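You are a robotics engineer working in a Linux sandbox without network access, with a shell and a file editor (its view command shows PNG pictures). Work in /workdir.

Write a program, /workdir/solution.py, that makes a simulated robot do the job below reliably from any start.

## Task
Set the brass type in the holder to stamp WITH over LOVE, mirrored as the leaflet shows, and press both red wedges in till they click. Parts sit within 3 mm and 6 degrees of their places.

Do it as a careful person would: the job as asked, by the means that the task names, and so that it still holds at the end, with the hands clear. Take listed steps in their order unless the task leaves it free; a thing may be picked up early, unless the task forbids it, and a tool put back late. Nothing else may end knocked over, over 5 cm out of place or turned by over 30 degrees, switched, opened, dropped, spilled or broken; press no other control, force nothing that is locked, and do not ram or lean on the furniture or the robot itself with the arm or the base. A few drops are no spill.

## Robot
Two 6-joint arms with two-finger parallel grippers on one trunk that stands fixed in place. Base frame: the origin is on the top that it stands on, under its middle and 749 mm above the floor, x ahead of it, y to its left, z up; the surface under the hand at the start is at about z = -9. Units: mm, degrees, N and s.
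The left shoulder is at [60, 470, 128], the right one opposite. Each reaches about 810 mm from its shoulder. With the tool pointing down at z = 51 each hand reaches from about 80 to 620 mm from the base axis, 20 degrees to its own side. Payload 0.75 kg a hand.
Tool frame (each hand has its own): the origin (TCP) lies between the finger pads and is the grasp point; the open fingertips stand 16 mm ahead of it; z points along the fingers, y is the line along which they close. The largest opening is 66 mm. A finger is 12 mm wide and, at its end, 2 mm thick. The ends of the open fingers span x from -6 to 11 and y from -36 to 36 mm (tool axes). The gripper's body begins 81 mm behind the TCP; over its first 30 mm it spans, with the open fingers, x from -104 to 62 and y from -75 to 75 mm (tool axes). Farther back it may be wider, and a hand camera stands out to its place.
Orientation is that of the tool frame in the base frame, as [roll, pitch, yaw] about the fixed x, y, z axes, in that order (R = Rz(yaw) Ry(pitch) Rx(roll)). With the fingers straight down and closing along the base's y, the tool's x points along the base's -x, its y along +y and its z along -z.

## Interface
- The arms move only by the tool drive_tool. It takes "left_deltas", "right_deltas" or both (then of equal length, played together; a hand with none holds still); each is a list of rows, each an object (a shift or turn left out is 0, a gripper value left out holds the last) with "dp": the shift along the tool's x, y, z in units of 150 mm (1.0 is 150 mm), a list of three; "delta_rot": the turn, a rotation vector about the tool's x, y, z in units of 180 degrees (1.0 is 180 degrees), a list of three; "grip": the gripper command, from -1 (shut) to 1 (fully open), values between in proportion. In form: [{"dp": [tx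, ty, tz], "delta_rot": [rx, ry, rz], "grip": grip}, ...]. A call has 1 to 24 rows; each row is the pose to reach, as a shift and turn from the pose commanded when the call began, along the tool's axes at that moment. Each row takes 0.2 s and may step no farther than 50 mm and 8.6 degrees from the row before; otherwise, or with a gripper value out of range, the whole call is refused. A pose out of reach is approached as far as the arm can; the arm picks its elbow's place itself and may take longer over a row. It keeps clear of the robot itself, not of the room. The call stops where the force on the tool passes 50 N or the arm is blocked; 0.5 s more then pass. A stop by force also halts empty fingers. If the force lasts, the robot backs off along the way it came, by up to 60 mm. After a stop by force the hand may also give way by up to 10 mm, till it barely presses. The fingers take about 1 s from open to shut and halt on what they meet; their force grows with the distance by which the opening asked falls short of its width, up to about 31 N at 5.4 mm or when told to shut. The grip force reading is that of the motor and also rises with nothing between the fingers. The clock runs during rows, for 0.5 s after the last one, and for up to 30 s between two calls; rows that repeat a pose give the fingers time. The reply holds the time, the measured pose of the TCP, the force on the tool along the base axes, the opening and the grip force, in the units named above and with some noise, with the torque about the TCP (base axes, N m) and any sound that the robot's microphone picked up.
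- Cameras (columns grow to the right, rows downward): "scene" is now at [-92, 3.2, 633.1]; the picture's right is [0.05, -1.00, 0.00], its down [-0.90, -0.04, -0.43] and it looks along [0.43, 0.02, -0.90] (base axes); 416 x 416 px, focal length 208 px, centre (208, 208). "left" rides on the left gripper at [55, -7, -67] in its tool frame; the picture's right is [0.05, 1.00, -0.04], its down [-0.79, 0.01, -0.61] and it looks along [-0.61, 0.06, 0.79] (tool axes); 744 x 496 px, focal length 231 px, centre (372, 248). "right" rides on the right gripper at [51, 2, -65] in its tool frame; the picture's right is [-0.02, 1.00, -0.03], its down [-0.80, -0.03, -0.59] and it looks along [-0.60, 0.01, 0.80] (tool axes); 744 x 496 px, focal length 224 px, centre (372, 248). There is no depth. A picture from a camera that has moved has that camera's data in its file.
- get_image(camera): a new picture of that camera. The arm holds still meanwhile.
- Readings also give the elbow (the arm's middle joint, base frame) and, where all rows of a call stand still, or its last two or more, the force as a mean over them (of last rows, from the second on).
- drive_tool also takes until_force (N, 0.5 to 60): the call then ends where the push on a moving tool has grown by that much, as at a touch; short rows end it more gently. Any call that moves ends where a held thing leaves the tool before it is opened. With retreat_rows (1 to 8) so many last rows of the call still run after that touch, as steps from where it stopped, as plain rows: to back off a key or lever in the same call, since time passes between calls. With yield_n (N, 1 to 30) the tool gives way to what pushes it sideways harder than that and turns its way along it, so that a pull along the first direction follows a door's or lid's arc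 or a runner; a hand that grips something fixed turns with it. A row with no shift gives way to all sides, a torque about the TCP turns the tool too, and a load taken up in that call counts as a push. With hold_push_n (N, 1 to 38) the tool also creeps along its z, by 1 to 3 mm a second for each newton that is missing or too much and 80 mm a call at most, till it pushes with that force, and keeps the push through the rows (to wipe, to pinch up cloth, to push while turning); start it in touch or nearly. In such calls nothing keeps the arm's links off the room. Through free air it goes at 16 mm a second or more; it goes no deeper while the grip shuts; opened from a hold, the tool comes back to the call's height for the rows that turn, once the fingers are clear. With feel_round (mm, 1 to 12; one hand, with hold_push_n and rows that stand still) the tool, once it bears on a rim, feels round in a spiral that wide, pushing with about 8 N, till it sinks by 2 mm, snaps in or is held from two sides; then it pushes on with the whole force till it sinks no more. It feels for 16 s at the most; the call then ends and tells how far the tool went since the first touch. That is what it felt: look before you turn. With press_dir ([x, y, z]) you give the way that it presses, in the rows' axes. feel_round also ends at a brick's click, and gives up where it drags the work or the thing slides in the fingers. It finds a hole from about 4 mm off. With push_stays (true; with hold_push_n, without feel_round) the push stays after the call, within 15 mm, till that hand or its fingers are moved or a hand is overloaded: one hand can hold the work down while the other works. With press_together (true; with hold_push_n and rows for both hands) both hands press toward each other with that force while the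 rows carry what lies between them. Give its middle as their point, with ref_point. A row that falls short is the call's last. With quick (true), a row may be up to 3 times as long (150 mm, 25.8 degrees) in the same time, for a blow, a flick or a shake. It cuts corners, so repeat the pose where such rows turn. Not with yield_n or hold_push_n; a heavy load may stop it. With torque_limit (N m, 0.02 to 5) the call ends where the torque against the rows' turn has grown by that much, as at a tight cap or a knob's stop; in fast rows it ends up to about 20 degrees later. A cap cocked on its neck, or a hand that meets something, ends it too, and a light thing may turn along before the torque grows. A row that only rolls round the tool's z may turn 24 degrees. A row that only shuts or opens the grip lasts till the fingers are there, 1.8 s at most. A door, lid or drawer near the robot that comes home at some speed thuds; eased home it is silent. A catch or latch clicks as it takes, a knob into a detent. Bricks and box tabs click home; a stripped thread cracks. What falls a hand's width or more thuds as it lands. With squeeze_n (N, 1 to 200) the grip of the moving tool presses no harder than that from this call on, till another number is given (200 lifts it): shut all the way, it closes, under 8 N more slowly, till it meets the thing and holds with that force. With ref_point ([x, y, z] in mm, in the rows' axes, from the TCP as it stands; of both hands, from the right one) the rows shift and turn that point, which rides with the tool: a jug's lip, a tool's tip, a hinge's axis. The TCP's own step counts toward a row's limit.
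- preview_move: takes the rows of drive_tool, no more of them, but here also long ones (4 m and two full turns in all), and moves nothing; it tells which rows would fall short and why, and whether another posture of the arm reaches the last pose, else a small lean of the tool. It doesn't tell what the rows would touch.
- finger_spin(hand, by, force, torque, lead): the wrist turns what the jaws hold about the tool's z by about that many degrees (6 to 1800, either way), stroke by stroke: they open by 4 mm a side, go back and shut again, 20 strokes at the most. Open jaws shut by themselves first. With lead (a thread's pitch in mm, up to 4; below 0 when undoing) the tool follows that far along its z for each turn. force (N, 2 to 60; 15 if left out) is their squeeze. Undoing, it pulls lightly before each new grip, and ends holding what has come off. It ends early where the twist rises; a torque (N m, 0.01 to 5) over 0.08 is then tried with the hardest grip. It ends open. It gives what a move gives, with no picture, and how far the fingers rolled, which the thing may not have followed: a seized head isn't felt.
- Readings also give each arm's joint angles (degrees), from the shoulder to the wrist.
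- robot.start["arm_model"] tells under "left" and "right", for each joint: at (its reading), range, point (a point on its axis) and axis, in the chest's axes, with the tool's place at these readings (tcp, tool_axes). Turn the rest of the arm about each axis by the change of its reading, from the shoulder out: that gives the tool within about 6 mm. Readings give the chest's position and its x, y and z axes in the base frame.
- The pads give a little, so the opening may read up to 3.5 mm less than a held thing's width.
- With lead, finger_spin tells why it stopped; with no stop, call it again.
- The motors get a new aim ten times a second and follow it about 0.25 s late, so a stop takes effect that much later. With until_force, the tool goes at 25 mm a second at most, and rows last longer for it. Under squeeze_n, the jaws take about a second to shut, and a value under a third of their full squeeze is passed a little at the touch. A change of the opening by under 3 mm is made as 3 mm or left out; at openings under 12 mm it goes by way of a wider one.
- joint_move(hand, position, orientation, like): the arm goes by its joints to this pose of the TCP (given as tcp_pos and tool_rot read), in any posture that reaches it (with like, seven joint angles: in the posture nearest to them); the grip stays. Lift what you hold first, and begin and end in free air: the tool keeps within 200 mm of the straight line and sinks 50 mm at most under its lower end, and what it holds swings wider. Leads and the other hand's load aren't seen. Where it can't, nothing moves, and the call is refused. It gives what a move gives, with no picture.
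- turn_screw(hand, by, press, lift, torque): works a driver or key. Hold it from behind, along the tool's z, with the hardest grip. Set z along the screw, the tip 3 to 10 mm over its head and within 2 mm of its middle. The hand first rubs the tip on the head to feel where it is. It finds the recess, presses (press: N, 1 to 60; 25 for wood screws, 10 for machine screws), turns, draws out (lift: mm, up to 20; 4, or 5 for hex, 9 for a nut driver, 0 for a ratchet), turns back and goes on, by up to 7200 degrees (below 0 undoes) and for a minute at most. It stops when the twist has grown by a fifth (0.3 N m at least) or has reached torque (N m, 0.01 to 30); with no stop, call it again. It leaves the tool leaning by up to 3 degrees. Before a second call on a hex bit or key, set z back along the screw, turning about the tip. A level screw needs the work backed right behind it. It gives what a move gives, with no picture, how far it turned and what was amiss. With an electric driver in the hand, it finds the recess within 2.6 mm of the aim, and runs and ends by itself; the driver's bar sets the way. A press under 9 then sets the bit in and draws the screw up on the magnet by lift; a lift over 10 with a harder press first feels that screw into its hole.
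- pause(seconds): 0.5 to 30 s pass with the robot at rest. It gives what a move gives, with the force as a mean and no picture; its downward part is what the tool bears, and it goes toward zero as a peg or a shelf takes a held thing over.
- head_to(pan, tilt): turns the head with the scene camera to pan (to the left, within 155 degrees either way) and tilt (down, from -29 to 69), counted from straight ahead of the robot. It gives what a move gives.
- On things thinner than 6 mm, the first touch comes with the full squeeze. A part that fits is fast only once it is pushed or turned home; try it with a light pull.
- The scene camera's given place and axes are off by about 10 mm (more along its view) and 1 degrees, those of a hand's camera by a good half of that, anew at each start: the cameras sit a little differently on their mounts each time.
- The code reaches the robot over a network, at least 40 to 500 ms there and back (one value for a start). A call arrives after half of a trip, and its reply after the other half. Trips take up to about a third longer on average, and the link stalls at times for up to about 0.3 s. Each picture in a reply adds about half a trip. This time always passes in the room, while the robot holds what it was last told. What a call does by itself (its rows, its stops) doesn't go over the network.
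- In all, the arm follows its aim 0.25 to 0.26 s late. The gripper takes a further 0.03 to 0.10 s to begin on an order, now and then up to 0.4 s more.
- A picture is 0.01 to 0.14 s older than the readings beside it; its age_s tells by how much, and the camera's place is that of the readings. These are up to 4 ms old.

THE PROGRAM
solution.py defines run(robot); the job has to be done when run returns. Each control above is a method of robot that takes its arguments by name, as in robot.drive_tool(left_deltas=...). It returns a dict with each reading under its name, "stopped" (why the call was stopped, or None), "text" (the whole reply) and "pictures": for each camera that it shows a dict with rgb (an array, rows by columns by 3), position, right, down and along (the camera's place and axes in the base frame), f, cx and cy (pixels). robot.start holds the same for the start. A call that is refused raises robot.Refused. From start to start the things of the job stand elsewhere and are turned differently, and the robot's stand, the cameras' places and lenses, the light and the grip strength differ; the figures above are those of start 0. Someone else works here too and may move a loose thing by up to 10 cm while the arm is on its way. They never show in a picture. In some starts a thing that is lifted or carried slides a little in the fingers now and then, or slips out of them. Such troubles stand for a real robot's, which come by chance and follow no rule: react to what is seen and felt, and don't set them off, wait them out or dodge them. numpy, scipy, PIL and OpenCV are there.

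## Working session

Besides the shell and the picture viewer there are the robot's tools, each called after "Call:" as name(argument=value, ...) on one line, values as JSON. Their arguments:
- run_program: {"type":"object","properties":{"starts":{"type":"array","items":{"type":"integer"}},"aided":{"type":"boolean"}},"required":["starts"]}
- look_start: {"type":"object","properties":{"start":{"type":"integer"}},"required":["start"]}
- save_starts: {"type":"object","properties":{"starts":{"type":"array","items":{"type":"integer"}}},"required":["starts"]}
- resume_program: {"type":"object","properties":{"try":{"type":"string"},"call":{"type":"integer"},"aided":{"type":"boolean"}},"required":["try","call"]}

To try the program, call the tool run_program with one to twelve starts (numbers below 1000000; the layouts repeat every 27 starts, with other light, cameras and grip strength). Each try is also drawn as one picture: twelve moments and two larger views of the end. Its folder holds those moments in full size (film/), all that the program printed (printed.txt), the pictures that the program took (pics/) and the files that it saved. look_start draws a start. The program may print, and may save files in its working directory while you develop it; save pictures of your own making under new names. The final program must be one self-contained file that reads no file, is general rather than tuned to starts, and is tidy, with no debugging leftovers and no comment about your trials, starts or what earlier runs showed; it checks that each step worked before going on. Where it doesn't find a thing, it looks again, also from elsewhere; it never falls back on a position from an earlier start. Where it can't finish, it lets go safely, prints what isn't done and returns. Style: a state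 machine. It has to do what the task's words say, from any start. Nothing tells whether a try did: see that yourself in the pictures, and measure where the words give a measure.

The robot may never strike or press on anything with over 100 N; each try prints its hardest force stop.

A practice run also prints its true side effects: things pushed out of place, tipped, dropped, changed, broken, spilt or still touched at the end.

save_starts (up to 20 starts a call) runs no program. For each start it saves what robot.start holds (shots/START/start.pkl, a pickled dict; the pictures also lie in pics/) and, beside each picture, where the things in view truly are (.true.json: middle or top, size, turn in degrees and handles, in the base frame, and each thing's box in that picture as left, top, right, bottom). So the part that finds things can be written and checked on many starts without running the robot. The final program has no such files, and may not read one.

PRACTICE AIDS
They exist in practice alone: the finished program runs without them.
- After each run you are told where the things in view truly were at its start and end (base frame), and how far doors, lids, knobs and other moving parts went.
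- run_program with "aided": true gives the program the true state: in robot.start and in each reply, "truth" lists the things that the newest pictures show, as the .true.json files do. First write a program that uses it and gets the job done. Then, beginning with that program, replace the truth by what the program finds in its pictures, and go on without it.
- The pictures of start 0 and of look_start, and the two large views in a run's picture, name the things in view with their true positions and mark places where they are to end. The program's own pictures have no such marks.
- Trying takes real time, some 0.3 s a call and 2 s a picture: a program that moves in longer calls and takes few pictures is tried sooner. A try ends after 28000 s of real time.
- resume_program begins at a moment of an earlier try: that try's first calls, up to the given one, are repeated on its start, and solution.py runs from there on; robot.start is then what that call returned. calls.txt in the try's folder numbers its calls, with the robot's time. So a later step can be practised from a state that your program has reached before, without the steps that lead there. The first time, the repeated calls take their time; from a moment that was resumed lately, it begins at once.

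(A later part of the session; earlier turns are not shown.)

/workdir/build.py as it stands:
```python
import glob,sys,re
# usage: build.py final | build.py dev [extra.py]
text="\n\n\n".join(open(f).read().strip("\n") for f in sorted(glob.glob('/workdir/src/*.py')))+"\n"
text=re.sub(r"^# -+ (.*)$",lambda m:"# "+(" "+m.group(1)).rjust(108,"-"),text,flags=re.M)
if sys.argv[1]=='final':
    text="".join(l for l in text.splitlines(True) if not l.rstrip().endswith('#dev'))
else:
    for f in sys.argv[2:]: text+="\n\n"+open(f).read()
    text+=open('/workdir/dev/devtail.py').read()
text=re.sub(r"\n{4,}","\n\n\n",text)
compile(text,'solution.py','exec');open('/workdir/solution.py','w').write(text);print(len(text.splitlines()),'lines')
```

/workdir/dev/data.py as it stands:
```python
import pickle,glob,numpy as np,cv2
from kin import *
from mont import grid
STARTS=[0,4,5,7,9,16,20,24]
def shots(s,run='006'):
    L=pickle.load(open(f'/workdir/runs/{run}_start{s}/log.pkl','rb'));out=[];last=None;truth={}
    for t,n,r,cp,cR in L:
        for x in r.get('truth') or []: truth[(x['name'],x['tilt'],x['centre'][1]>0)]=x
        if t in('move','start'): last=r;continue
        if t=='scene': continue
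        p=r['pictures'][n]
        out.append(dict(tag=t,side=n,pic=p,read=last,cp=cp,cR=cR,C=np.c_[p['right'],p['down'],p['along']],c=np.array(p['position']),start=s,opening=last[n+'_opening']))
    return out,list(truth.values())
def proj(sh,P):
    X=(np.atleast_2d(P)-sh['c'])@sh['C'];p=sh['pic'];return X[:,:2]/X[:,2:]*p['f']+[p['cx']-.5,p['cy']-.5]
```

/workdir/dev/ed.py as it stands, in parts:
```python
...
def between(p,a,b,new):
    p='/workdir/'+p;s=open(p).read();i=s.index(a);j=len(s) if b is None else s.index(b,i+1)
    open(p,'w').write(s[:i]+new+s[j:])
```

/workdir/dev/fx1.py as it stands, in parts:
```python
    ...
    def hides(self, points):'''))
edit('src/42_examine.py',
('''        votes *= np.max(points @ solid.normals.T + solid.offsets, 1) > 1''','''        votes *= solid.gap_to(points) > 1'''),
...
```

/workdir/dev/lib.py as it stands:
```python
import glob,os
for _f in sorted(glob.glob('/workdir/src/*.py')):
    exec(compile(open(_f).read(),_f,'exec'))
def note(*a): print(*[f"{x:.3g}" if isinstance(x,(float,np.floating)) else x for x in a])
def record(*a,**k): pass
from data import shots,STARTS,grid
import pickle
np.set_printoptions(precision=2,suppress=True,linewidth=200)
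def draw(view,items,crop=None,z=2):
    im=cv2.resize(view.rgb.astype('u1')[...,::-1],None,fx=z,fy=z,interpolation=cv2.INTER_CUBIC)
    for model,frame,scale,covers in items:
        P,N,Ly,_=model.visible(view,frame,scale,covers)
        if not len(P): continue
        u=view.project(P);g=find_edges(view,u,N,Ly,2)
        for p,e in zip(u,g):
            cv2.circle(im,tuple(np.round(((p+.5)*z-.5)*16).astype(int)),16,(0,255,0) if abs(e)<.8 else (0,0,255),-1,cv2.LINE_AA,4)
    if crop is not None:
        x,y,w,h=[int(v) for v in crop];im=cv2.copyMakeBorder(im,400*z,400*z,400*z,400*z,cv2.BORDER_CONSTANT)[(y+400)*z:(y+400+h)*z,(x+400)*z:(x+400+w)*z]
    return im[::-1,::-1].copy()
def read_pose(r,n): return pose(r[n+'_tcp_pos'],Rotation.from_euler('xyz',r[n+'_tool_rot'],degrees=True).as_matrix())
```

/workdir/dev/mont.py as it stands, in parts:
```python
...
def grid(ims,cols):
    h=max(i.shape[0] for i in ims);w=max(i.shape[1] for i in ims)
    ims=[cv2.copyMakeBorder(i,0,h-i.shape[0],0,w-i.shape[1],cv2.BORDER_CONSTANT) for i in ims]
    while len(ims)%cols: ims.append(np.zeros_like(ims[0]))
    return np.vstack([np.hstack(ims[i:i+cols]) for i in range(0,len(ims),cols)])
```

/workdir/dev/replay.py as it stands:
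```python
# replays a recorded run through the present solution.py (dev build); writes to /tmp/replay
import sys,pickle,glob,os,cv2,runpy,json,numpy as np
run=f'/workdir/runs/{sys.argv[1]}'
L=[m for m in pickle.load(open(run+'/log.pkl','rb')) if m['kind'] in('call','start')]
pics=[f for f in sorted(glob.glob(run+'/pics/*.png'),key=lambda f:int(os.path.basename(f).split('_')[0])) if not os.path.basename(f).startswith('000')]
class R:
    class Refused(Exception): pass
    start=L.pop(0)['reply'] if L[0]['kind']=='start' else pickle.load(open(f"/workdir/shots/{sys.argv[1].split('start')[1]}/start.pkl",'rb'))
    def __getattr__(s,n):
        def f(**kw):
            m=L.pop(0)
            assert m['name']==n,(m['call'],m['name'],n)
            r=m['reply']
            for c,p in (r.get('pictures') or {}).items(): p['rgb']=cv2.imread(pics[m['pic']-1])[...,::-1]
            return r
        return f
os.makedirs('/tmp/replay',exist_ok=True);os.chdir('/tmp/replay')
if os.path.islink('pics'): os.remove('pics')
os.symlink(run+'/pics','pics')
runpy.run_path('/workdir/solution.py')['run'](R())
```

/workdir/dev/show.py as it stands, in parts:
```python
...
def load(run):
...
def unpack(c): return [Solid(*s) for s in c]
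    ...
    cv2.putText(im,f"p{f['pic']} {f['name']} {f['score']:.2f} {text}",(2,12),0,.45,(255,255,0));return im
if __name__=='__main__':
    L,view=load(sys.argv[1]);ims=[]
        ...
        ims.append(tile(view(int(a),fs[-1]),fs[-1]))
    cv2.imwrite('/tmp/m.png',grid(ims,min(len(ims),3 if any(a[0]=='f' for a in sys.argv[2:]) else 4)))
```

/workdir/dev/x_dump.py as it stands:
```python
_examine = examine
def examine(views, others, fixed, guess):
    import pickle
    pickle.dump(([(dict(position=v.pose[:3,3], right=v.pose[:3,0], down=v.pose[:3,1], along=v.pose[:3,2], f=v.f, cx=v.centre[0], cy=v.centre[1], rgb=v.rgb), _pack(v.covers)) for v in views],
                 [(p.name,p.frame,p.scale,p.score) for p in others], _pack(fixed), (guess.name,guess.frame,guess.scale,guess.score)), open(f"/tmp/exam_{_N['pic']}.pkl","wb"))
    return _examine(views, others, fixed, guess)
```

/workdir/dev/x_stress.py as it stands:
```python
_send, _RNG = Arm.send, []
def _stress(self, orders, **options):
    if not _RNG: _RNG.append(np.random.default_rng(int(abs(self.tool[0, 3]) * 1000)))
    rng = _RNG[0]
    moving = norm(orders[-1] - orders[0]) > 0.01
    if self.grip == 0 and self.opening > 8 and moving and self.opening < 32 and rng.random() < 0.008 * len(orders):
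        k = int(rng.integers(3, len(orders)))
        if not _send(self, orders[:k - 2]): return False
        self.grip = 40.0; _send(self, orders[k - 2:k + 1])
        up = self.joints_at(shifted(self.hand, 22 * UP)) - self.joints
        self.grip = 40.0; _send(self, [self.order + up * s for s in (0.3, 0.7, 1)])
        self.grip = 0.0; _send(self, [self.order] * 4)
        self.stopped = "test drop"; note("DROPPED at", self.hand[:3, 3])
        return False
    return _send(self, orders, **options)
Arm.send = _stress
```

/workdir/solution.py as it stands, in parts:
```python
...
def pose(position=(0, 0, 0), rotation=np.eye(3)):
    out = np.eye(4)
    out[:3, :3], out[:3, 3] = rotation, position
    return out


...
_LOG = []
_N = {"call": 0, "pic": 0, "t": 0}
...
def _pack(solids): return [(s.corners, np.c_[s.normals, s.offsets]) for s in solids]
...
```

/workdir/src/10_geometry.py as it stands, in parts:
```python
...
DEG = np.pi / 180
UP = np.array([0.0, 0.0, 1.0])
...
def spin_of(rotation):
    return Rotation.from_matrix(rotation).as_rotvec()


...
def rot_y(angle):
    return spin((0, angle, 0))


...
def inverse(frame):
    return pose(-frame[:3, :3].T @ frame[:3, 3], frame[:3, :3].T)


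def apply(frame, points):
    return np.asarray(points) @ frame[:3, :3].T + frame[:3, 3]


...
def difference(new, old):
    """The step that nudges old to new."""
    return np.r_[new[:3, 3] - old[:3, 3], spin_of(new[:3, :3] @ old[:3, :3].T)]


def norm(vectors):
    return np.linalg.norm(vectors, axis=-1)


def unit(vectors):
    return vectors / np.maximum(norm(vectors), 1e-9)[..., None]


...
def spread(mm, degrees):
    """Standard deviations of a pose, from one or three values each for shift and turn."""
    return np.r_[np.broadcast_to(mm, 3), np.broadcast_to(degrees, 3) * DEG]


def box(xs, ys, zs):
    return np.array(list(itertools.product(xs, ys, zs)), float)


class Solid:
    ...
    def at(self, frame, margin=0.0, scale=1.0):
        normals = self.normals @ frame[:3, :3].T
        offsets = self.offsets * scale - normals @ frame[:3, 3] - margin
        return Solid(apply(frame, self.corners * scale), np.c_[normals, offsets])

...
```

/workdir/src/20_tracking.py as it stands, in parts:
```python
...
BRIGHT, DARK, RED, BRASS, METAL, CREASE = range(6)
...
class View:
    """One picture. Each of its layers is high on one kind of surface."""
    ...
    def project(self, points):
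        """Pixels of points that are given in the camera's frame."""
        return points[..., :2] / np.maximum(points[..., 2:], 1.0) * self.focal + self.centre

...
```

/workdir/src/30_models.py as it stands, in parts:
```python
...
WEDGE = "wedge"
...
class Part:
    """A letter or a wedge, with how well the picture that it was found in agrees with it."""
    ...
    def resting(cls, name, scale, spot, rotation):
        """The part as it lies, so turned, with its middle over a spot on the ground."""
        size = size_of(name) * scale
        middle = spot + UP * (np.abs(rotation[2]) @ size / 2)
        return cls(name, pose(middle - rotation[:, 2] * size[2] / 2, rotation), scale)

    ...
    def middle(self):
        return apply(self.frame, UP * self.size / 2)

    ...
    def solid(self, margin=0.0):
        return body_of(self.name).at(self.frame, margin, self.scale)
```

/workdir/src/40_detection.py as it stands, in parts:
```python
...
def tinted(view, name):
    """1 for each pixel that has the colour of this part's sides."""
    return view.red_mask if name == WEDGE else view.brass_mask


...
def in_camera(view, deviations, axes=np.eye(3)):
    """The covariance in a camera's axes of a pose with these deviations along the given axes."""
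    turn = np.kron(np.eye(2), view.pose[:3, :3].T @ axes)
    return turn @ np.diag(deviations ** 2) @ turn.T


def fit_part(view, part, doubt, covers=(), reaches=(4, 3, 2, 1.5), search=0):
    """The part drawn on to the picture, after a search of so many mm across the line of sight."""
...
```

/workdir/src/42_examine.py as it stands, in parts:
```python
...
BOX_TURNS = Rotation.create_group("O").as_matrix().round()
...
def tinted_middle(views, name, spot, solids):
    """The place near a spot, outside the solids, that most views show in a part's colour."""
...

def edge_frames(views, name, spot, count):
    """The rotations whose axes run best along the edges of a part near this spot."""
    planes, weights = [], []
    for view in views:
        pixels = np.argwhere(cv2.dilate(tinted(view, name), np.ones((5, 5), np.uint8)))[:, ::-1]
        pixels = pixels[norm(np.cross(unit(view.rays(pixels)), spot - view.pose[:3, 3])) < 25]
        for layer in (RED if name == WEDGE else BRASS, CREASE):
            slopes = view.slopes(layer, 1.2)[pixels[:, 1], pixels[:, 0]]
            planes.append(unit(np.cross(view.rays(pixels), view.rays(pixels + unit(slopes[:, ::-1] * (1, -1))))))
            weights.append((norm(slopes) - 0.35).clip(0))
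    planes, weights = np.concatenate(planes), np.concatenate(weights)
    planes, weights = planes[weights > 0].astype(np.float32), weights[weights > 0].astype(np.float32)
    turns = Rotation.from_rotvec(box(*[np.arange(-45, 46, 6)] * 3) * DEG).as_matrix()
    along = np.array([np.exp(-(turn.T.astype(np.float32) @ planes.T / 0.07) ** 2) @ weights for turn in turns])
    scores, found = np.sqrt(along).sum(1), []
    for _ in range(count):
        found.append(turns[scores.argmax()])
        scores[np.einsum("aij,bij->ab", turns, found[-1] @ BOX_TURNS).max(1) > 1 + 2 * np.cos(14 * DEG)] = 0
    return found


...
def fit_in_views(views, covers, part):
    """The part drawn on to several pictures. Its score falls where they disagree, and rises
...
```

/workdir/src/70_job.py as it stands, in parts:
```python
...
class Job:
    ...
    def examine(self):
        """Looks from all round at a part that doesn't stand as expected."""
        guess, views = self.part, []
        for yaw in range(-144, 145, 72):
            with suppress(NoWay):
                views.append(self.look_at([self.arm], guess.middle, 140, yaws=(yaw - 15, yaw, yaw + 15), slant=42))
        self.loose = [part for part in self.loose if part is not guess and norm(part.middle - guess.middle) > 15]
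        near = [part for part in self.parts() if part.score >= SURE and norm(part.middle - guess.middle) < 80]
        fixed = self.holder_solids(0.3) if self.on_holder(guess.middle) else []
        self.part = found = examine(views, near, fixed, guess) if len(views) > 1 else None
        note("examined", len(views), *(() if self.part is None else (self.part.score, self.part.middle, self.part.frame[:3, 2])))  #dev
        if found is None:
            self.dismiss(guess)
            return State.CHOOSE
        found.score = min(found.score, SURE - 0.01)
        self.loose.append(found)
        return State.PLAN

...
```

```bash
cd /workdir/dev && sed -i 's/f=v.f, cx=v.centre\[0\], cy=v.centre\[1\]/f=v.focal, cx=v.centre[0]+.5, cy=v.centre[1]+.5/' x_dump.py && cd .. && python3 build.py dev dev/x_stress.py dev/x_dump.py && cd dev && timeout 500 python3 replay.py 036_start44 >/dev/null; ls /tmp/exam_*; sed -n 76,140p ../src/30_models.py; sed -n 84,214p ../src/20_tracking.py; cat e2.py | head -60; cat drops.py | head -60
```

```text
2251 lines
/tmp/exam_55.pkl
# The outlines of the mirrored letters, the spare ones included.
GLYPHS = dict(
    W=[both_halves([(0, 4.2), (3.7, -9.6), (7.3, -9.6), (11.1, 7.3), (13.6, 7.3), (13.6, 9.6), (6.2, 9.6),
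                    (6.2, 7.3), (7.75, 7.3), (5.25, -3.2), (1.75, 9.6)])],
    I=[both_halves(with_foot([(4.55, -9.6), (4.55, -7.3), (2.1, -7.3)]))],
    T=[both_halves([(3.7, -9.6), (3.7, -7.3), (2.05, -7.3), (2.05, 6.75), (6.25, 6.75), (6.25, 3.4),
                    (8.45, 3.4), (8.45, 9.6)])],
    H=[both_halves(with_foot([(4.3, -1.45), (4.3, -7.3), (2.65, -7.3), (2.65, -9.6), (10.15, -9.6),
                              (10.15, -7.3), (8.45, -7.3)]))],
    L=[np.array([(-7.85, -9.6), (7.85, -9.6), (7.85, -7.3), (6.3, -7.3), (6.3, 7.3), (7.85, 7.3), (7.85, 9.6),
                 (0.55, 9.6), (0.55, 7.3), (2.2, 7.3), (2.2, -6.75), (-5.65, -6.75), (-5.65, -3.4),
                 (-7.85, -3.4)])],
    O=[oval(9.85, 9.7), oval(5.75, 6.75)[::-1]],
    V=[both_halves([(1.8, -9.6), (8.4, 7.3), (11.35, 7.3), (11.35, 9.6), (3.85, 9.6), (3.85, 7.3), (4.9, 7.3),
                    (0, -4.7)])],
    E=[with_foot([(5.6, 7.3), (7.3, 7.3), (7.3, 9.6), (-7.3, 9.6), (-7.3, 3.8), (-5.05, 3.8), (-5.05, 6.75),
                  (1.55, 6.75), (1.55, 1.35), (-3.45, 1.35)])],
    N=[with_foot([(3.4, 3.0), (3.4, -7.3), (1.7, -7.3), (1.7, -9.6), (9.25, -9.6), (9.25, -7.3), (7.5, -7.3),
                  (7.5, 7.3), (9.25, 7.3), (9.25, 9.6), (1.7, 9.6), (1.7, 7.3), (2.4, 7.3)], (-1, -1), 1)],
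    A=[both_halves([(4.7, -4.6), (5.8, -7.3), (4.65, -7.3), (4.65, -9.6), (12.1, -9.6), (12.1, -7.3),
                    (9.2, -7.3), (1.8, 9.6)]), both_halves([(0, 5.4), (3.4, -2.2)])],
    F=[np.array([(-0.8, -9.6), (6.7, -9.6), (6.7, -7.3), (4.95, -7.3), (4.95, 7.3), (6.7, 7.3), (6.7, 9.6),
                 (-6.7, 9.6), (-6.7, 3.8), (-4.45, 3.8), (-4.45, 6.75), (0.85, 6.75), (0.85, 1.35),
                 (-2.6, 1.35), (-2.6, -1.35), (0.85, -1.35), (0.85, -7.3), (-0.8, -7.3)])])


@lru_cache(None)
def body_of(name):
    """A part's frame lies in the middle of its foot, x along the line and y up the letter."""
    x, y = WIDTHS[name] / 2, BODY_DEPTH / 2
    height, (cut_x, cut_y, cut_z) = (WEDGE_HEIGHT, (4, 1, 7.2)) if name == WEDGE else (BODY_HEIGHT, (1, 1, 1.5))
    foot = rectangle(cut_x - x, x - cut_x, cut_y - y, y - cut_y, 0)
    return Solid(np.r_[box((-x, x), (-y, y), (cut_z, height)), foot])


@lru_cache(None)
def block_model(name):
    model = Model([body_of(name)])
    model.add_outline(body_of(name), RED if name == WEDGE else BRASS, 2.5)
    model.add_outline(body_of(name), CREASE, 8.0)
    return model


@lru_cache(None)
def part_model(name, tumbled=False):
    model = Model([body_of(name)])
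    if name == WEDGE:
        model.add_outline(body_of(name), RED, 1.0)
        model.add_outline(body_of(name), CREASE, 3.0)
        return model
    model.add_outline(body_of(name), BRASS, 1.5, skip=UP)
    if tumbled:
        model.add_outline(body_of(name), CREASE, 4.0, skip=UP)
    x, y = WIDTHS[name] / 2 - 0.5, BODY_DEPTH / 2 - 0.5
    model.add_ring(rectangle(-x, x, -y, y, BODY_HEIGHT), UP, DARK, 1.5)
    for ring in GLYPHS[name]:
        model.add_ring(np.c_[ring * 1.007, np.full(len(ring), TYPE_HEIGHT)], UP, BRIGHT, 1.2, trim=0.3)
    return model


def size_of(name):
    return np.array([WIDTHS[name], BODY_DEPTH, WEDGE_HEIGHT if name == WEDGE else TYPE_HEIGHT])


@dataclass(eq=False)
        length, way = norm(end - start), unit(end - start)
        count = max(1, round((length - 2 * trim) / spacing))
        along = trim + (np.arange(count) + 0.5) / count * (length - 2 * trim)
        rest = np.tile(np.r_[way * (length - 2 * trim) / count, normal, other, layer], (count, 1))
        self.table = np.r_[self.table, np.c_[start + along[:, None] * way, rest]]

    def add_ring(self, ring, normal, layer, spacing, trim=0.5):
        for start, end in zip(ring, np.roll(ring, -1, 0)):
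            self.add_edge(start, end, normal, layer, spacing, trim=trim)

    def add_outline(self, solid, layer, spacing, skip=None):
        for normal, ring in zip(solid.normals, solid.faces()):
            if skip is not None and normal @ skip > 0.99:
                continue
            for start, end in zip(ring, np.roll(ring, -1, 0)):
                away = np.abs(solid.normals @ (start + end) / 2 + solid.offsets)
                other = solid.normals[np.argmin(away + (solid.normals @ normal > 0.9999))]
                self.add_edge(start, end, normal, layer, spacing, other)

    def visible(self, view, frame, scale, covers=()):
        """The edge points in sight (camera frame), with their normals in the picture, their layers
        and their weights, which are low where the points crowd together."""
        turn = frame[:3, :3].T
        points = apply(frame, self.table[:, :3] * scale)
        sight = unit(points)
        face, other = (-np.sum(self.table[:, first:first + 3] @ turn * sight, 1) for first in (6, 9))
        seen = np.where(self.table[:, 12] == CREASE, np.minimum(face, other) > 0.15, (face > 0.05) & (other <= 0.05))
        own = [solid.at(frame, -0.05, scale) for solid in self.solids]
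        seen[seen] = view.shows(points[seen], (*covers, *own))
        points = points[seen]
        way = view.project(points + self.table[seen, 3:6] @ turn) - view.project(points)
        return points, unit(way[:, ::-1] * (1, -1)), self.table[seen, 12].astype(int), np.minimum(norm(way) / 2, 1)


def find_edges(view, pixels, normals, layers, reach):
    """How far along its normal each point's nearest clear edge lies; NaN where there is none."""
    steps = np.arange(-reach - 1.5, reach + 1.6, 0.5)
    lines = pixels[:, None] + steps[:, None] * normals[:, None]
    aside = 0.7 * normals[:, None, ::-1] * (1, -1)
    values = np.zeros(lines.shape[:2])
    for layer in np.unique(layers):
        rows = layers == layer
        values[rows] = sum(sample(view.layers[layer], lines[rows] + side * aside[rows])
                           for side in (-1, 1)) / 2
    slope = values[:, 2:] - values[:, :-2]
    slope = np.where(layers[:, None] == CREASE, np.abs(slope), slope)
    before, peak, after = slope[:, :-2], slope[:, 1:-1], slope[:, 2:]
    strength = peak / sample(view.level, lines[:, 2:-2]) / EDGE_CONTRAST[layers, None]
    strength *= (peak >= before) & (peak > after) & (strength > 1)
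    best = np.argmax(np.sqrt(np.abs(strength)) * np.exp(-(steps[2:-2] / reach) ** 2), 1)
    at = np.arange(len(best)), best
    bend = np.minimum(before[at] - 2 * peak[at] + after[at], -1e-6)
    return np.where(strength[at] > 0, steps[2 + best] + 0.25 * (before[at] - after[at]) / bend, np.nan)


def edge_slopes(view, points, normals, origin):
    """How the points move along their normals in the picture when the model is nudged."""
    depth = points[:, 2:]
    shift = np.c_[normals, -np.sum(normals * points[:, :2], 1, keepdims=True) / depth] * view.focal / depth
    return np.c_[shift, np.cross(points - origin, shift)]


@dataclass
class Fit:
    """A model's pose in a camera's frame, with what the picture says for it."""
    frame: np.ndarray
    support: float = 0.0
    count: int = 0
    information: np.ndarray = field(default_factory=lambda: np.zeros((6, 6)))


def fit_model(view, model, frame, scale, doubt, reaches=(6, 4, 3, 2, 2), covers=(), prior=None):
    """Draws a model on to the edges of a picture. doubt is the covariance about the prior pose."""
    prior = frame if prior is None else prior
    stiffness = np.diag(np.r_[np.zeros(6), np.full(len(EDGE_CONTRAST), 1 / 0.2 ** 2)])
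    stiffness[:6, :6] = np.linalg.inv(doubt)
    fit = Fit(frame)
    for reach in reaches:
        points, normals, layers, shares = model.visible(view, frame, scale, covers)
        if len(points) < 12:
            return Fit(frame)
        gaps = find_edges(view, view.project(points), normals, layers, reach)
        found = ~np.isnan(gaps)
        if found.sum() < 8:
            return Fit(frame, count=len(points))
        bloom = np.eye(len(EDGE_CONTRAST))[layers]
        slopes, gaps = np.c_[edge_slopes(view, points, normals, frame[:3, 3]), bloom][found], gaps[found]
        pull = stiffness[:, :6] @ difference(prior, frame)
        rest = gaps
        for width in (reach, reach / 2, reach / 3, reach / 4):
            weights = shares[found] / (1 + (rest / width) ** 2) / (0.3 * reach) ** 2
            normal_matrix = slopes.T @ (slopes * weights[:, None])
            step = np.linalg.solve(normal_matrix + stiffness, slopes.T @ (weights * gaps) + pull)
            rest = gaps - slopes @ step
        frame = nudged(frame, step)
        coupling = normal_matrix[:6, 6:]
        lost = coupling @ np.linalg.solve((normal_matrix + stiffness)[6:, 6:], coupling.T)
        support = shares[found] @ np.exp(-rest ** 2) / shares.sum()
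        fit = Fit(frame, support, len(points), normal_matrix[:6, :6] - lost)
    return fit


def batches(count, size=1000):
    """Slices through a long array, to save memory."""
    return [slice(first, first + size) for first in range(0, count, size)]


def edge_scores(view, model, frame, scale, shifts, covers, blur):
    """How well a model lies on the picture's edges under each of these shifts."""
    points, normals, layers, shares = model.visible(view, frame, scale, covers)
    scores, total = np.zeros(len(shifts)), 3.0
    for layer in np.unique(layers):
        rows = np.flatnonzero(layers == layer)[::1 + len(points) // 150]
        for batch in batches(len(shifts)):
            pixels = np.clip(view.project(points[rows] + shifts[batch, None]).round().astype(int), 0, view.size - 1)
            rises = np.sum(view.slopes(layer, blur)[pixels[..., 1], pixels[..., 0]] * normals[rows], 2)
            scores[batch] += (np.abs(rises) if layer == CREASE else rises) @ shares[rows]
        total += shares[rows].sum()
    return scores / total


def rough_poses(view, model, frames, scale, shifts, count, covers=(), blur=2.0):
    """Of these poses of a model, each under all these shifts, those that lie best on edges."""
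    results = []
    for frame in frames:
        scores = edge_scores(view, model, frame, scale, shifts, covers, blur)
        for _ in range(count):
            best = np.argmax(scores)
            results.append((scores[best], shifted(frame, shifts[best])))
            scores[norm(shifts - shifts[best]) < 3] = -np.inf
    return [found for _, found in sorted(results, key=lambda result: -result[0])[:count]]
from ed import *
edit('src/20_tracking.py',
("BRIGHT, DARK, RED, BRASS, METAL, CREASE = range(6)\nEDGE_CONTRAST = np.array([0.035, 0.05, 0.035, 0.03, 0.02, 0.03])",
 "BRIGHT, DARK, RED, BRASS, METAL, CREASE = range(6)\nEDGE_CONTRAST = np.array([0.035, 0.05, 0.035, 0.03, 0.02, 0.03])"),
("0.8 * (red - 1.5 * blue),","70 * np.log((green + 8) / (blue + 8)),"))
between('src/20_tracking.py','def rough_poses',None,'''def edge_scores(view, model, frame, scale, shifts, covers, blur):
    """How well a model lies on the picture's edges under each of these shifts."""
    points, normals, layers, shares = model.visible(view, frame, scale, covers)
    scores, total = np.zeros(len(shifts)), 3.0
    for layer in np.unique(layers):
        rows = np.flatnonzero(layers == layer)[::1 + len(points) // 150]
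        pixels = np.clip(view.project(points[rows] + shifts[:, None]).round().astype(int), 0, view.size - 1)
        rises = np.sum(view.slopes(layer, blur)[pixels[..., 1], pixels[..., 0]] * normals[rows], 2)
        scores += (np.abs(rises) if layer == CREASE else rises) @ shares[rows]
        total += shares[rows].sum()
    return scores / total


def rough_poses(view, model, frames, scale, shifts, count, covers=(), blur=2.0):
    """Of these poses of a model, each under all these shifts, those that lie best on edges."""
    results = []
    for frame in frames:
        scores = edge_scores(view, model, frame, scale, shifts, covers, blur)
        for _ in range(count):
            best = np.argmax(scores)
            results.append((scores[best], shifted(frame, shifts[best])))
            scores[norm(shifts - shifts[best]) < 3] = -np.inf
    return [found for _, found in sorted(results, key=lambda result: -result[0])[:count]]
''')
edit('src/30_models.py',
("""    model.add_outline(body_of(name), BRASS, 1.5, skip=UP)
""","""    model.add_outline(body_of(name), BRASS, 1.5, skip=UP)
    if tumbled:
        model.add_outline(body_of(name), CREASE, 3.0, skip=UP)
"""),("def part_model(name):","def part_model(name, tumbled=False):"))
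from show import *
def drops(runs=('019_start8','019_start10','019_start11','019_start12','019_start14')):
    for run in runs:
        L,view=load(run)
        for m in L:
            if m['kind']=='drop':
                m['run']=run[4:];m['get']=(lambda m=m,view=view:[view(v['pic'],v) for v in m['views']])
                yield m
def crop(v,P,half=40,z=2,im=None):
    u=v.project(apply(inverse(v.pose),np.array([P],float)))[0].astype(int).clip(0,v.size)
    im=v.rgb.astype('u1')[...,::-1] if im is None else im
    im=cv2.copyMakeBorder(im,200,200,200,200,0)[u[1]+200-half:u[1]+200+half,u[0]+200-half:u[0]+200+half]
    return cv2.resize(im,None,fx=z,fy=z,interpolation=cv2.INTER_CUBIC)[::-1,::-1].copy()
```

```bash
cd /workdir/dev && cat > ex1.py <<'EOF'
from show import *
def exam(f):
    vs,others,fixed,g=pickle.load(open(f,'rb'))
    views=[]
    for p,c in vs:
        v=View(p);v.covers=unpack(c);views.append(v)
    return views,[Part(*o) for o in others],unpack(fixed),Part(*g)
if __name__=='__main__':
    views,others,fixed,guess=exam('/tmp/exam_55.pkl')
    solids=[o.solid(.7) for o in others]+fixed
    covers=[[s.at(inverse(v.pose)) for s in solids] for v in views]
    spot=tinted_middle(views,'I',guess.middle,solids);print(guess.middle,spot,others[0].middle)
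    for f in edge_frames(views,'I',spot,5): print(spin_of(f)/DEG)
    W=others[0];ims=[]
    for s in (90,-90):
        R=W.frame[:3,:3]@rot_y(s*DEG)
        p=Part.resting('I',guess.scale,W.frame[:3,3]+(0,30,0),R)
        r=fit_in_views(views,covers,p);print(r.score,r.middle,r.frame[:3,2])
        for v,c in zip(views,covers):
            q=fit_part(v,r,in_camera(v,spread(.7,2)),c,(4,2.5,2));print('  ',q.score,difference(q.frame,r.frame)/spread(1,1))
            fr=inverse(v.pose)@q.frame;u=v.project(apply(fr,UP*12))
            ims.append(draw(v,[(q.model,fr,q.scale,c)],(u[0]-45,u[1]-45,90,90),3))
    for v in views:
        u=v.project(apply(inverse(v.pose),r.middle)).astype(int)
        ims.append(cv2.resize(np.dstack([v.brass_mask*255]*3)[u[1]-45:u[1]+45,u[0]-45:u[0]+45],None,fx=3,fy=3)[::-1,::-1].copy())
    cv2.imwrite('/tmp/m.png',grid(ims,5))
EOF
python3 ex1.py; sed -n 66,90p ../src/40_detection.py
```

```text
[363.05 -14.92  15.47] [357.05 -26.92  27.47] [358.78 -50.19  20.4 ]
[-33. -21.   9.]
[-27.   9.  -3.]
[-45.   9.  -3.]
[-27.  -9.   3.]
[ 45. -15.  15.]
0.7067249208281119 [358.69 -19.69  16.23] [-0.04 -1.    0.02]
   0.7578960824597651 [ 1.14  0.1   0.36  0.21  0.77 -0.16]
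   0.7393251217925948 [-0.12  0.97  0.15  0.61  1.4  -0.94]
   0.8972145492441203 [-0.45  0.07 -0.02  0.19 -0.01  0.11]
   0.7498070240044337 [-0.33  0.32  0.79  1.11 -1.47  0.53]
   0.7726759469992568 [-0.18 -0.2   0.74 -0.87  0.01  0.18]
0.5227482877162579 [358.81 -18.04  16.31] [0.02 1.   0.05]
   0.4847428624260726 [ 0.71  0.11  0.48 -0.78  1.86 -1.45]
   0.41305028345671935 [ 0.29  2.4   1.55 -0.42  2.03 -1.84]
   0.5775395307878931 [-0.15 -0.06 -0.29 -0.52  0.09  0.56]
   0.5642408942866478 [ 0.19  0.35 -0.02  1.44 -2.25  0.88]
   0.5966548512503271 [-0.35  0.58  1.06  1.41  0.58 -0.73]


def in_camera(view, deviations, axes=np.eye(3)):
    """The covariance in a camera's axes of a pose with these deviations along the given axes."""
    turn = np.kron(np.eye(2), view.pose[:3, :3].T @ axes)
    return turn @ np.diag(deviations ** 2) @ turn.T


def fit_part(view, part, doubt, covers=(), reaches=(4, 3, 2, 1.5), search=0):
    """The part drawn on to the picture, after a search of so many mm across the line of sight."""
    model, prior = part.model, inverse(view.pose) @ part.frame
    starts = [prior]
    if search:
        across = np.linalg.svd(prior[None, :3, 3])[2][::-1]
        shifts = box(*[np.arange(-search, search + 0.1, 0.8)] * 2, (0,)) @ across
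        starts += rough_poses(view, model, [prior], part.scale, shifts, 2, covers, blur=1.2)
    fits = [fit_model(view, model, start, part.scale, doubt, reaches, covers, prior) for start in starts]
    found = [Part(part.name, view.pose @ fit.frame, part.scale, fit.support) for fit in fits]
    for each in found:
        if part.name == WEDGE:
            each.score *= redness(view, each, covers)
        elif not part.tumbled and unit(prior[:3, 3]) @ prior[:3, 2] < -0.45:
            each.score = (each.score + 2 * likeness(view, each, covers)) / 3
    return max(found, key=lambda each: each.score)
```

View /tmp/m.png

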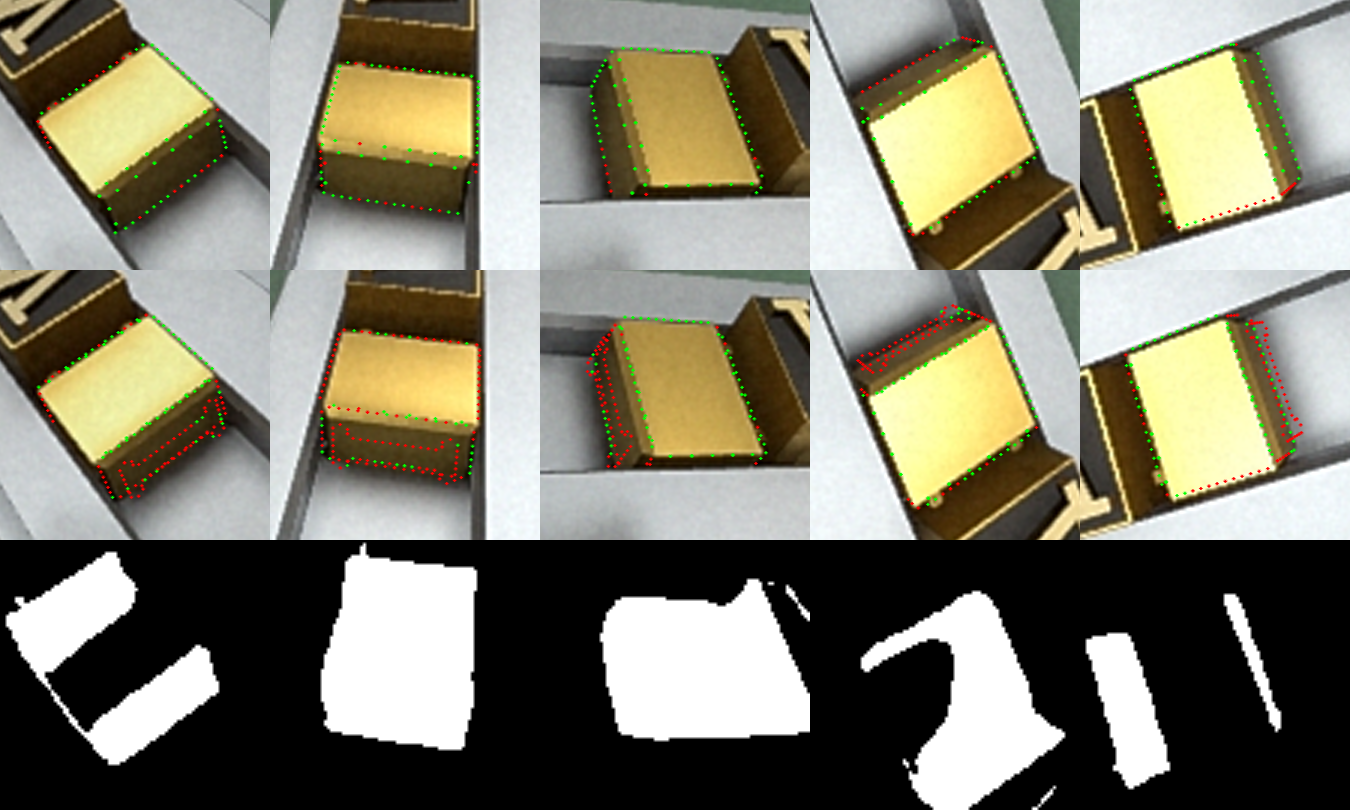

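```bash
cd /workdir/dev && grep -ln "drops(" *.py; cat r3.py | head -50; grep -c "examined" ../runs/036*/notes.txt ../runs/03[145]*/notes.txt | grep -v ":0"; nproc; free -g | head -2
```

```text
drops.py
t2.py
t3.py
from drops import *
import lib,time,itertools
out=pickle.load(open('recall.pkl','rb'));t0=time.time();res=[];false=[];nv=0
for run,g in itertools.groupby(out,lambda o:o[0]):
    L,view=load(run);fits=[m for m in L if m['kind']=='fit'];scale=fits[-1]['scale']
    truth={m['pic']:m['reply']['truth'] for m in L if m['kind']=='call' and m['reply'].get('pictures')}
    for p,gg in itertools.groupby(g,lambda o:o[1]):
        gg=list(gg);v=view(p);nv+=1
        if nv%2 and all(o[4]>0 for o in gg): continue
        c=np.mean([o[3] for o in gg],0)-UP*11.75*scale
        F=upright_letters(v,c,scale,150)
        for o in gg: res.append((run[9:],p,o[2],o[4],max([f.score for f in F if f.name==o[2] and norm(f.middle[:2]-o[3][:2])<30]+[0])))
        false+=[(run[9:],p,f.name,round(float(f.score),2)) for f in F if f.score>.75 and not any(t['name'][:8]=='letter '+f.name.lower() and norm(f.middle[:2]-t['centre'][:2])<45 for t in truth[p])]
print(len(res),'old missed',sum(r[3]<.85 for r in res),'new missed',[(r[0],r[1],r[2],round(float(r[4]),2)) for r in res if r[4]<.85]);print('false',false,time.time()-t0)
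../runs/036_start40/notes.txt:14
../runs/036_start41/notes.txt:1
../runs/036_start43/notes.txt:13
../runs/036_start44/notes.txt:4
../runs/036_start45/notes.txt:13
../runs/036_start46/notes.txt:2
../runs/036_start47/notes.txt:12
../runs/031_start100/notes.txt:5
../runs/031_start101/notes.txt:1
../runs/031_start106/notes.txt:1
../runs/031_start107/notes.txt:1
../runs/031_start113/notes.txt:1
../runs/031_start115/notes.txt:4
../runs/034_start117/notes.txt:1
../runs/034_start120/notes.txt:1
../runs/034_start122/notes.txt:10
../runs/034_start123/notes.txt:1
../runs/035_start117/notes.txt:1
../runs/035_start122/notes.txt:2
../runs/035_start126/notes.txt:1
../runs/035_start127/notes.txt:1
2
               total        used        free      shared  buff/cache   available
Mem:               3           0           3           0           0           3
```

```bash
cd /workdir/dev && cat t3.py; mkdir -p /tmp/exams /tmp/old && cat > /tmp/old/x_dump_old.py <<'EOF'
_examine = examine
def examine(views, solids, guess):
    import pickle, sys, os
    near = sys._getframe(1).f_locals["near"]
    r = _examine(views, solids, guess)
    pickle.dump(([(dict(position=v.pose[:3,3], right=v.pose[:3,0], down=v.pose[:3,1], along=v.pose[:3,2], f=v.focal, cx=v.centre[0]+.5, cy=v.centre[1]+.5, rgb=v.rgb.astype('u1')), _pack(v.covers)) for v in views],
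                 [(p.name,p.frame,p.scale,p.score) for p in near], _pack(solids[len(near):]), (guess.name,guess.frame,guess.scale,guess.score),
                 (r.name,r.frame,r.scale,r.score), [t for m in _LOG[-40:] if m['kind']=='call' and m['reply'].get('pictures') for t in m['reply'].get('truth') or []]), open(f"/tmp/exams/{os.environ['RUN']}_{_N['pic']}.pkl","wb"))
    return r
EOF
for x in plain stress; do sed "s#/workdir/src/#/tmp/src_036/#; s#/workdir/solution.py#/tmp/old/$x.py#" ../build.py > /tmp/old/b.py; python3 /tmp/old/b.py dev $( [ $x = stress ] && echo x_stress.py ) /tmp/old/x_dump_old.py; sed "s#/workdir/solution.py#/tmp/old/$x.py#; s#/tmp/replay#/tmp/replay_$x#g" replay.py > /tmp/old/replay_$x.py; done
export OMP_NUM_THREADS=1 OPENBLAS_NUM_THREADS=1
(for r in 036_start40 036_start41 036_start43 036_start44 036_start45 036_start46 036_start47; do RUN=$r python3 /tmp/old/replay_stress.py $r | tail -1; done) > /tmp/old/s.txt 2>&1 &
(for r in 035_start117 035_start122 035_start126 035_start127 034_start117 034_start120 034_start122 034_start123; do RUN=$r python3 /tmp/old/replay_plain.py $r | tail -1; done) > /tmp/old/p.txt 2>&1 &
wait; cat /tmp/old/?.txt; ls /tmp/exams | wc -l
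```

```text
from drops import *
import time,lib
ims=[];sel=sys.argv[1:]
def rec(kind,fits): global FITS;FITS=fits
lib.record=rec
for i,m in enumerate(drops()):
    t=m['truth']
    if (t['tilt']<10 and not sel) or (sel and str(i) not in sel): continue
    V=m['get']()[1:];t0=time.time()
    solids=[s.at(m['holder'],0.3,m['scale']) for s in holder_model().solids if norm(m['holder'][:3,3]-m['aim'])<150]+[Part(*o).solid(.7) for o in m['others'] if 12<norm(Part(*o).middle-m['aim'])<70]
    g=Part.resting(m['name'],m['scale'],m['aim']-12*UP,UPRIGHT)
    p=examine(V,solids,g)
    alt=max([f.score for f in FITS if f.frame[:3,2]@p.frame[:3,2]<.8])
    print(i,m['run'],m['name'],'true tilt',t['tilt'],f"fit {np.arccos(p.frame[2,2])/DEG:.0f} score {p.score:.2f} alt {alt:.2f}",(p.middle-t['centre']).round(1),f"{time.time()-t0:.0f}s")
    for v in (V if sel else V[:1]):
        fr=inverse(v.pose)@p.frame;u=v.project(apply(inverse(v.pose),p.middle))
        im=draw(v,[(part_model(p.name,True),fr,p.scale,[s.at(inverse(v.pose)) for s in solids])],(u[0]-45,u[1]-45,90,90),2);cv2.putText(im,f"{i} {p.name} {p.score:.2f}",(2,12),0,.45,(255,255,0));ims.append(im)
cv2.imwrite('/tmp/m.png',grid(ims,5 if sel else 7))
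2198 lines
2216 lines
Still running in the background as job /tmp/bash_jobs.1000/fdc231f1fece (pid 11149).
```

```bash
tail -18 /tmp/bash_jobs.1000/fdc231f1fece/stdout; cd /workdir/dev; cat > ex2.py <<'EOF'
from show import *
import lib,time
from multiprocessing import Pool
def exam(f):
    vs,others,fixed,g,r,truth=pickle.load(open(f,'rb'))
    views=[]
    for p,c in vs:
        v=View(p);v.covers=unpack(c);views.append(v)
    g=Part(*g);nm='wedge' if g.name==WEDGE else f'letter {g.name.lower()} '
    T=[t for t in truth if nm in t['name'] and norm(t['centre'][:2]-g.middle[:2])<60]
    return views,[Part(*o) for o in others],unpack(fixed),g,Part(*r),(T[-1] if T else None if truth else '?')
def one(f):
    views,others,fixed,g,old,t=exam(f)
    p=lib.examine(views,others,fixed,g) if len(views)>1 else None
    same=p is not None and norm(p.middle-old.middle)<3 and p.frame[:3,2]@old.frame[:3,2]>.97
    if (same and old.score>.55 and t is not None) or (p is None and t is None): return None
    d=lambda q:'None' if q is None else f"{q.score:.2f} tilt {np.arccos(q.frame[2,2])/DEG:.0f} {q.middle.round()}"
    return f"{os.path.basename(f)} {g.name} n={len(views)} old {d(old)} | new {d(p)} | truth {t if t in (None,'?') else (t['tilt'],t['centre'])}"
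if __name__=='__main__':
    with Pool(2) as P:
        for r in P.imap(one,sorted(glob.glob('/tmp/exams/'+(sys.argv[1] if sys.argv[1:] else '')+'*'))):
            if r: print(r,flush=True)
EOF
cat > ex3.py <<'EOF'
# rank of the accepted rotation among the candidates, for variants of the vote
from ex2 import *
def frames(views,name,spot,count,mode,step):
    planes, weights, rays = [], [], []
    for view in views:
        pixels = np.argwhere(cv2.dilate(tinted(view, name), np.ones((5, 5), np.uint8)))[:, ::-1]
        pixels = pixels[norm(np.cross(unit(view.rays(pixels)), spot - view.pose[:3, 3])) < 25]
        for layer in (RED if name == WEDGE else BRASS, CREASE):
            slopes = view.slopes(layer, 1.2)[pixels[:, 1], pixels[:, 0]]
            planes.append(unit(np.cross(view.rays(pixels), view.rays(pixels + unit(slopes[:, ::-1] * (1, -1))))))
            weights.append((norm(slopes) - 0.35).clip(0));rays.append(unit(view.rays(pixels)))
    planes, weights, rays = map(np.concatenate,(planes,weights,rays))
    planes, weights, rays = (x[weights>0].astype(np.float32) for x in (planes,weights,rays))
    turns = Rotation.from_rotvec(box(*[np.arange(-step, 46, 6)] * 3) * DEG).as_matrix().astype(np.float32)
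    if mode==0: along = np.array([np.exp(-(turn.T @ planes.T / 0.07) ** 2) @ weights for turn in turns])
    else: along = np.array([np.exp(-(turn.T @ planes.T / mode) ** 2/(1.001-(turn.T@rays.T)**2)) @ weights for turn in turns])
    scores, found = np.sqrt(along).sum(1), []
    for _ in range(count):
        found.append(turns[scores.argmax()])
        scores[np.einsum("aij,bij->ab", turns, found[-1] @ BOX_TURNS).max(1) > 1 + 2 * np.cos(14 * DEG)] = 0
    return found
def one(f):
    views,others,fixed,g,old,t=exam(f)
    if t is None: return None
    R=np.eye(3) if '44_55' in f else old.frame[:3,:3]
    spot=tinted_middle(views,g.name,g.middle,[o.solid(.7) for o in others]+fixed);out=[]
    for mode,step in ((0,45),(0.09,42)):
        e=[np.arccos(np.clip((np.einsum('ij,bij->b',R,F@BOX_TURNS).max()-1)/2,-1,1))/DEG for F in frames(views,g.name,spot,8,mode,step)]
        out.append(next((i for i,x in enumerate(e) if x<10),9))
    return f"{os.path.basename(f)[4:-4]}:{g.name[0]}{old.score:.2f}{out}"
if __name__=='__main__':
    with Pool(2) as P: print(*[r for r in P.imap(one,sorted(glob.glob('/tmp/exams/*'))) if r],sep='  ')
EOF
export OMP_NUM_THREADS=1 OPENBLAS_NUM_THREADS=1; time python3 ex3.py
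```

```text
2198 lines
2216 lines
[349 p124 698s] cpu 33
[395 p141 815s] cpu 41
[343 p119 638s] cpu 31.2
[363 p127 684s] cpu 36.7
[303 p109 609s] cpu 29.4
[46 p15 124s] cpu 11
[122 p45 282s] cpu 20.8
[271 p98 546s] cpu 27.2
[1026 p351 2013s] cpu 142
[517 p173 1123s] cpu 51.8
[406 p158 999s] cpu 74.4
[259 p89 587s] cpu 43.2
[947 p332 2219s] cpu 142
[495 p171 1026s] cpu 51.4
[846 p293 1903s] cpu 119
66
start117_108:w0.87[1, 0]  start122_42:I0.75[1, 0]  start117_108:w0.87[1, 0]  start122_119:w0.82[0, 0]  start122_66:w0.15[3, 6]  start126_56:w0.23[9, 0]  start127_117:w0.90[0, 0]  start40_113:L1.07[0, 0]  start40_135:L1.09[0, 0]  start40_158:L0.93[1, 0]  start40_170:L0.91[0, 0]  start40_179:L0.91[0, 0]  start40_191:L0.89[0, 0]  start40_202:L0.96[0, 0]  start40_26:W0.86[0, 0]  start40_292:E0.81[0, 0]  start40_303:E0.63[0, 0]  start40_314:E0.82[0, 0]  start40_341:w0.88[0, 0]  start40_91:w0.88[0, 0]  start41_157:w0.90[0, 0]  start44_55:I0.60[5, 1]  start45_108:T0.85[0, 0]  start45_150:w0.68[1, 0]  start45_160:w0.09[2, 9]  start45_244:w0.74[0, 0]  start45_261:w0.86[0, 0]  start45_297:w0.87[1, 0]  start45_308:w0.87[0, 0]  start45_54:T0.87[0, 0]  start45_65:T0.87[0, 0]  start45_75:T0.76[0, 0]  start45_86:T0.87[0, 0]  start45_97:T0.95[0, 0]  start46_131:E1.05[4, 0]  start46_155:w0.81[0, 0]  start47_103:H0.43[2, 5]  start47_111:H1.10[0, 0]  start47_128:H0.77[0, 0]  start47_139:H0.80[0, 0]  start47_180:L1.10[1, 0]  start47_198:L0.90[0, 0]  start47_207:L0.90[0, 0]  start47_218:L0.95[0, 0]  start47_229:L0.91[0, 0]  start47_276:w0.85[0, 0]  start47_74:H0.88[0, 0]  start47_85:H0.87[0, 0]
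real	0m17.749s
user	0m33.090s
sys	0m0.879s
```

```bash
cd /workdir/dev && cat > fx2.py <<'EOF'
from ed import *
between('src/42_examine.py','def edge_frames','    scores, found =','''def edge_pixels(view, name, spot):
    """A row for each pixel on an edge of a part near this spot: its line of sight, the normal of
    the plane through the camera and the edge, and the edge's strength."""
    pixels = np.argwhere(cv2.dilate(tinted(view, name), np.ones((5, 5), np.uint8)))[:, ::-1]
    pixels = pixels[norm(np.cross(unit(view.rays(pixels)), spot - view.pose[:3, 3])) < 25]
    sights, rows = unit(view.rays(pixels)), []
    for layer in (RED if name == WEDGE else BRASS, CREASE):
        slopes = view.slopes(layer, 1.2)[pixels[:, 1], pixels[:, 0]]
        planes = unit(np.cross(sights, view.rays(pixels + unit(slopes[:, ::-1] * (1, -1)))))
        rows.append(np.c_[sights, planes, norm(slopes) - 0.35][norm(slopes) > 0.35])
    return np.concatenate(rows).astype(np.float32)


def edge_frames(views, name, spot, count):
    """The rotations whose axes run best along the edges of a part near this spot."""
    edges = np.concatenate([edge_pixels(view, name, spot) for view in views]).T
    sights, planes, weights = edges[:3], edges[3:6], edges[6]
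    turns = Rotation.from_rotvec(box(*[np.arange(-42, 43, 6)] * 3) * DEG).as_matrix()
    along = np.array([np.exp(-(turn.T @ planes / 0.09) ** 2 / (1.001 - (turn.T @ sights) ** 2)) @ weights
                      for turn in turns.astype(np.float32)])
''')
EOF
python3 fx2.py; export OMP_NUM_THREADS=1 OPENBLAS_NUM_THREADS=1; time python3 ex2.py
```

```text
035_start122_66.pkl wedge n=5 old 0.15 tilt 54 [ 351. -261.   40.] | new None | truth ?
035_start126_56.pkl wedge n=5 old 0.23 tilt 89 [ 300. -241.   21.] | new None | truth ?
036_start43_104.pkl I n=2 old 0.53 tilt 45 [544. 106.  10.] | new 0.62 tilt 86 [546. 105.   8.] | truth None
036_start44_55.pkl I n=5 old 0.60 tilt 134 [358. -41.  18.] | new 0.68 tilt 89 [359. -19.  17.] | truth (90, [363.0, -19.0, 15.0])
036_start45_160.pkl wedge n=5 old 0.09 tilt 63 [366.  62.  87.] | new None | truth (90, [332.0, 72.0, 72.0])
036_start47_103.pkl H n=5 old 0.43 tilt 77 [372.  -1.  -4.] | new None | truth (17, [360.0, 16.0, 18.0])
real	1m43.591s
user	3m21.265s
sys	0m2.187s
```

```bash
cd /workdir && grep -h "examined" runs/03[1456]*/notes.txt | awk '$6>0.55{print $5}' | sort | uniq -c; sed -i 's/if len(views) > 1 else None/if len(views) > 2 else None/' src/70_job.py; python3 build.py dev dev/x_stress.py && cd dev && timeout 500 python3 replay.py 036_start44 | tail -1; grep -n "examined" -A8 /tmp/replay/notes.txt | head -20 | cut -c1-200
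```

```text
      1 1
      1 2
     68 5
2249 lines
[163 p55 332s] cpu 25.2
196:[162 p55 327s] examined 5 0.684 [358.53 -19.47 16.56] [-0.04 -1. 0.01]
197-[162 p55 327s] STATE PLAN
198-[162 p55 327s] plan I right costs 5.42 0.0421 6.39 grasp z [-1. 0. -0.09] to [245.16 -94.13 1.32] [-0.87 -0.5 0. ]
199-[162 p55 327s] STATE PICK
200-[163 p55 332s] CRASH Traceback (most recent call last): File "/workdir/solution.py", line 2231, in run try: _run(_Spy(robot)) ~~~~^^^^^^^^^^^^^ File "/workdir/solution.py", line 2181, in run state
201-[163 p55 332s] cpu 25.2
```

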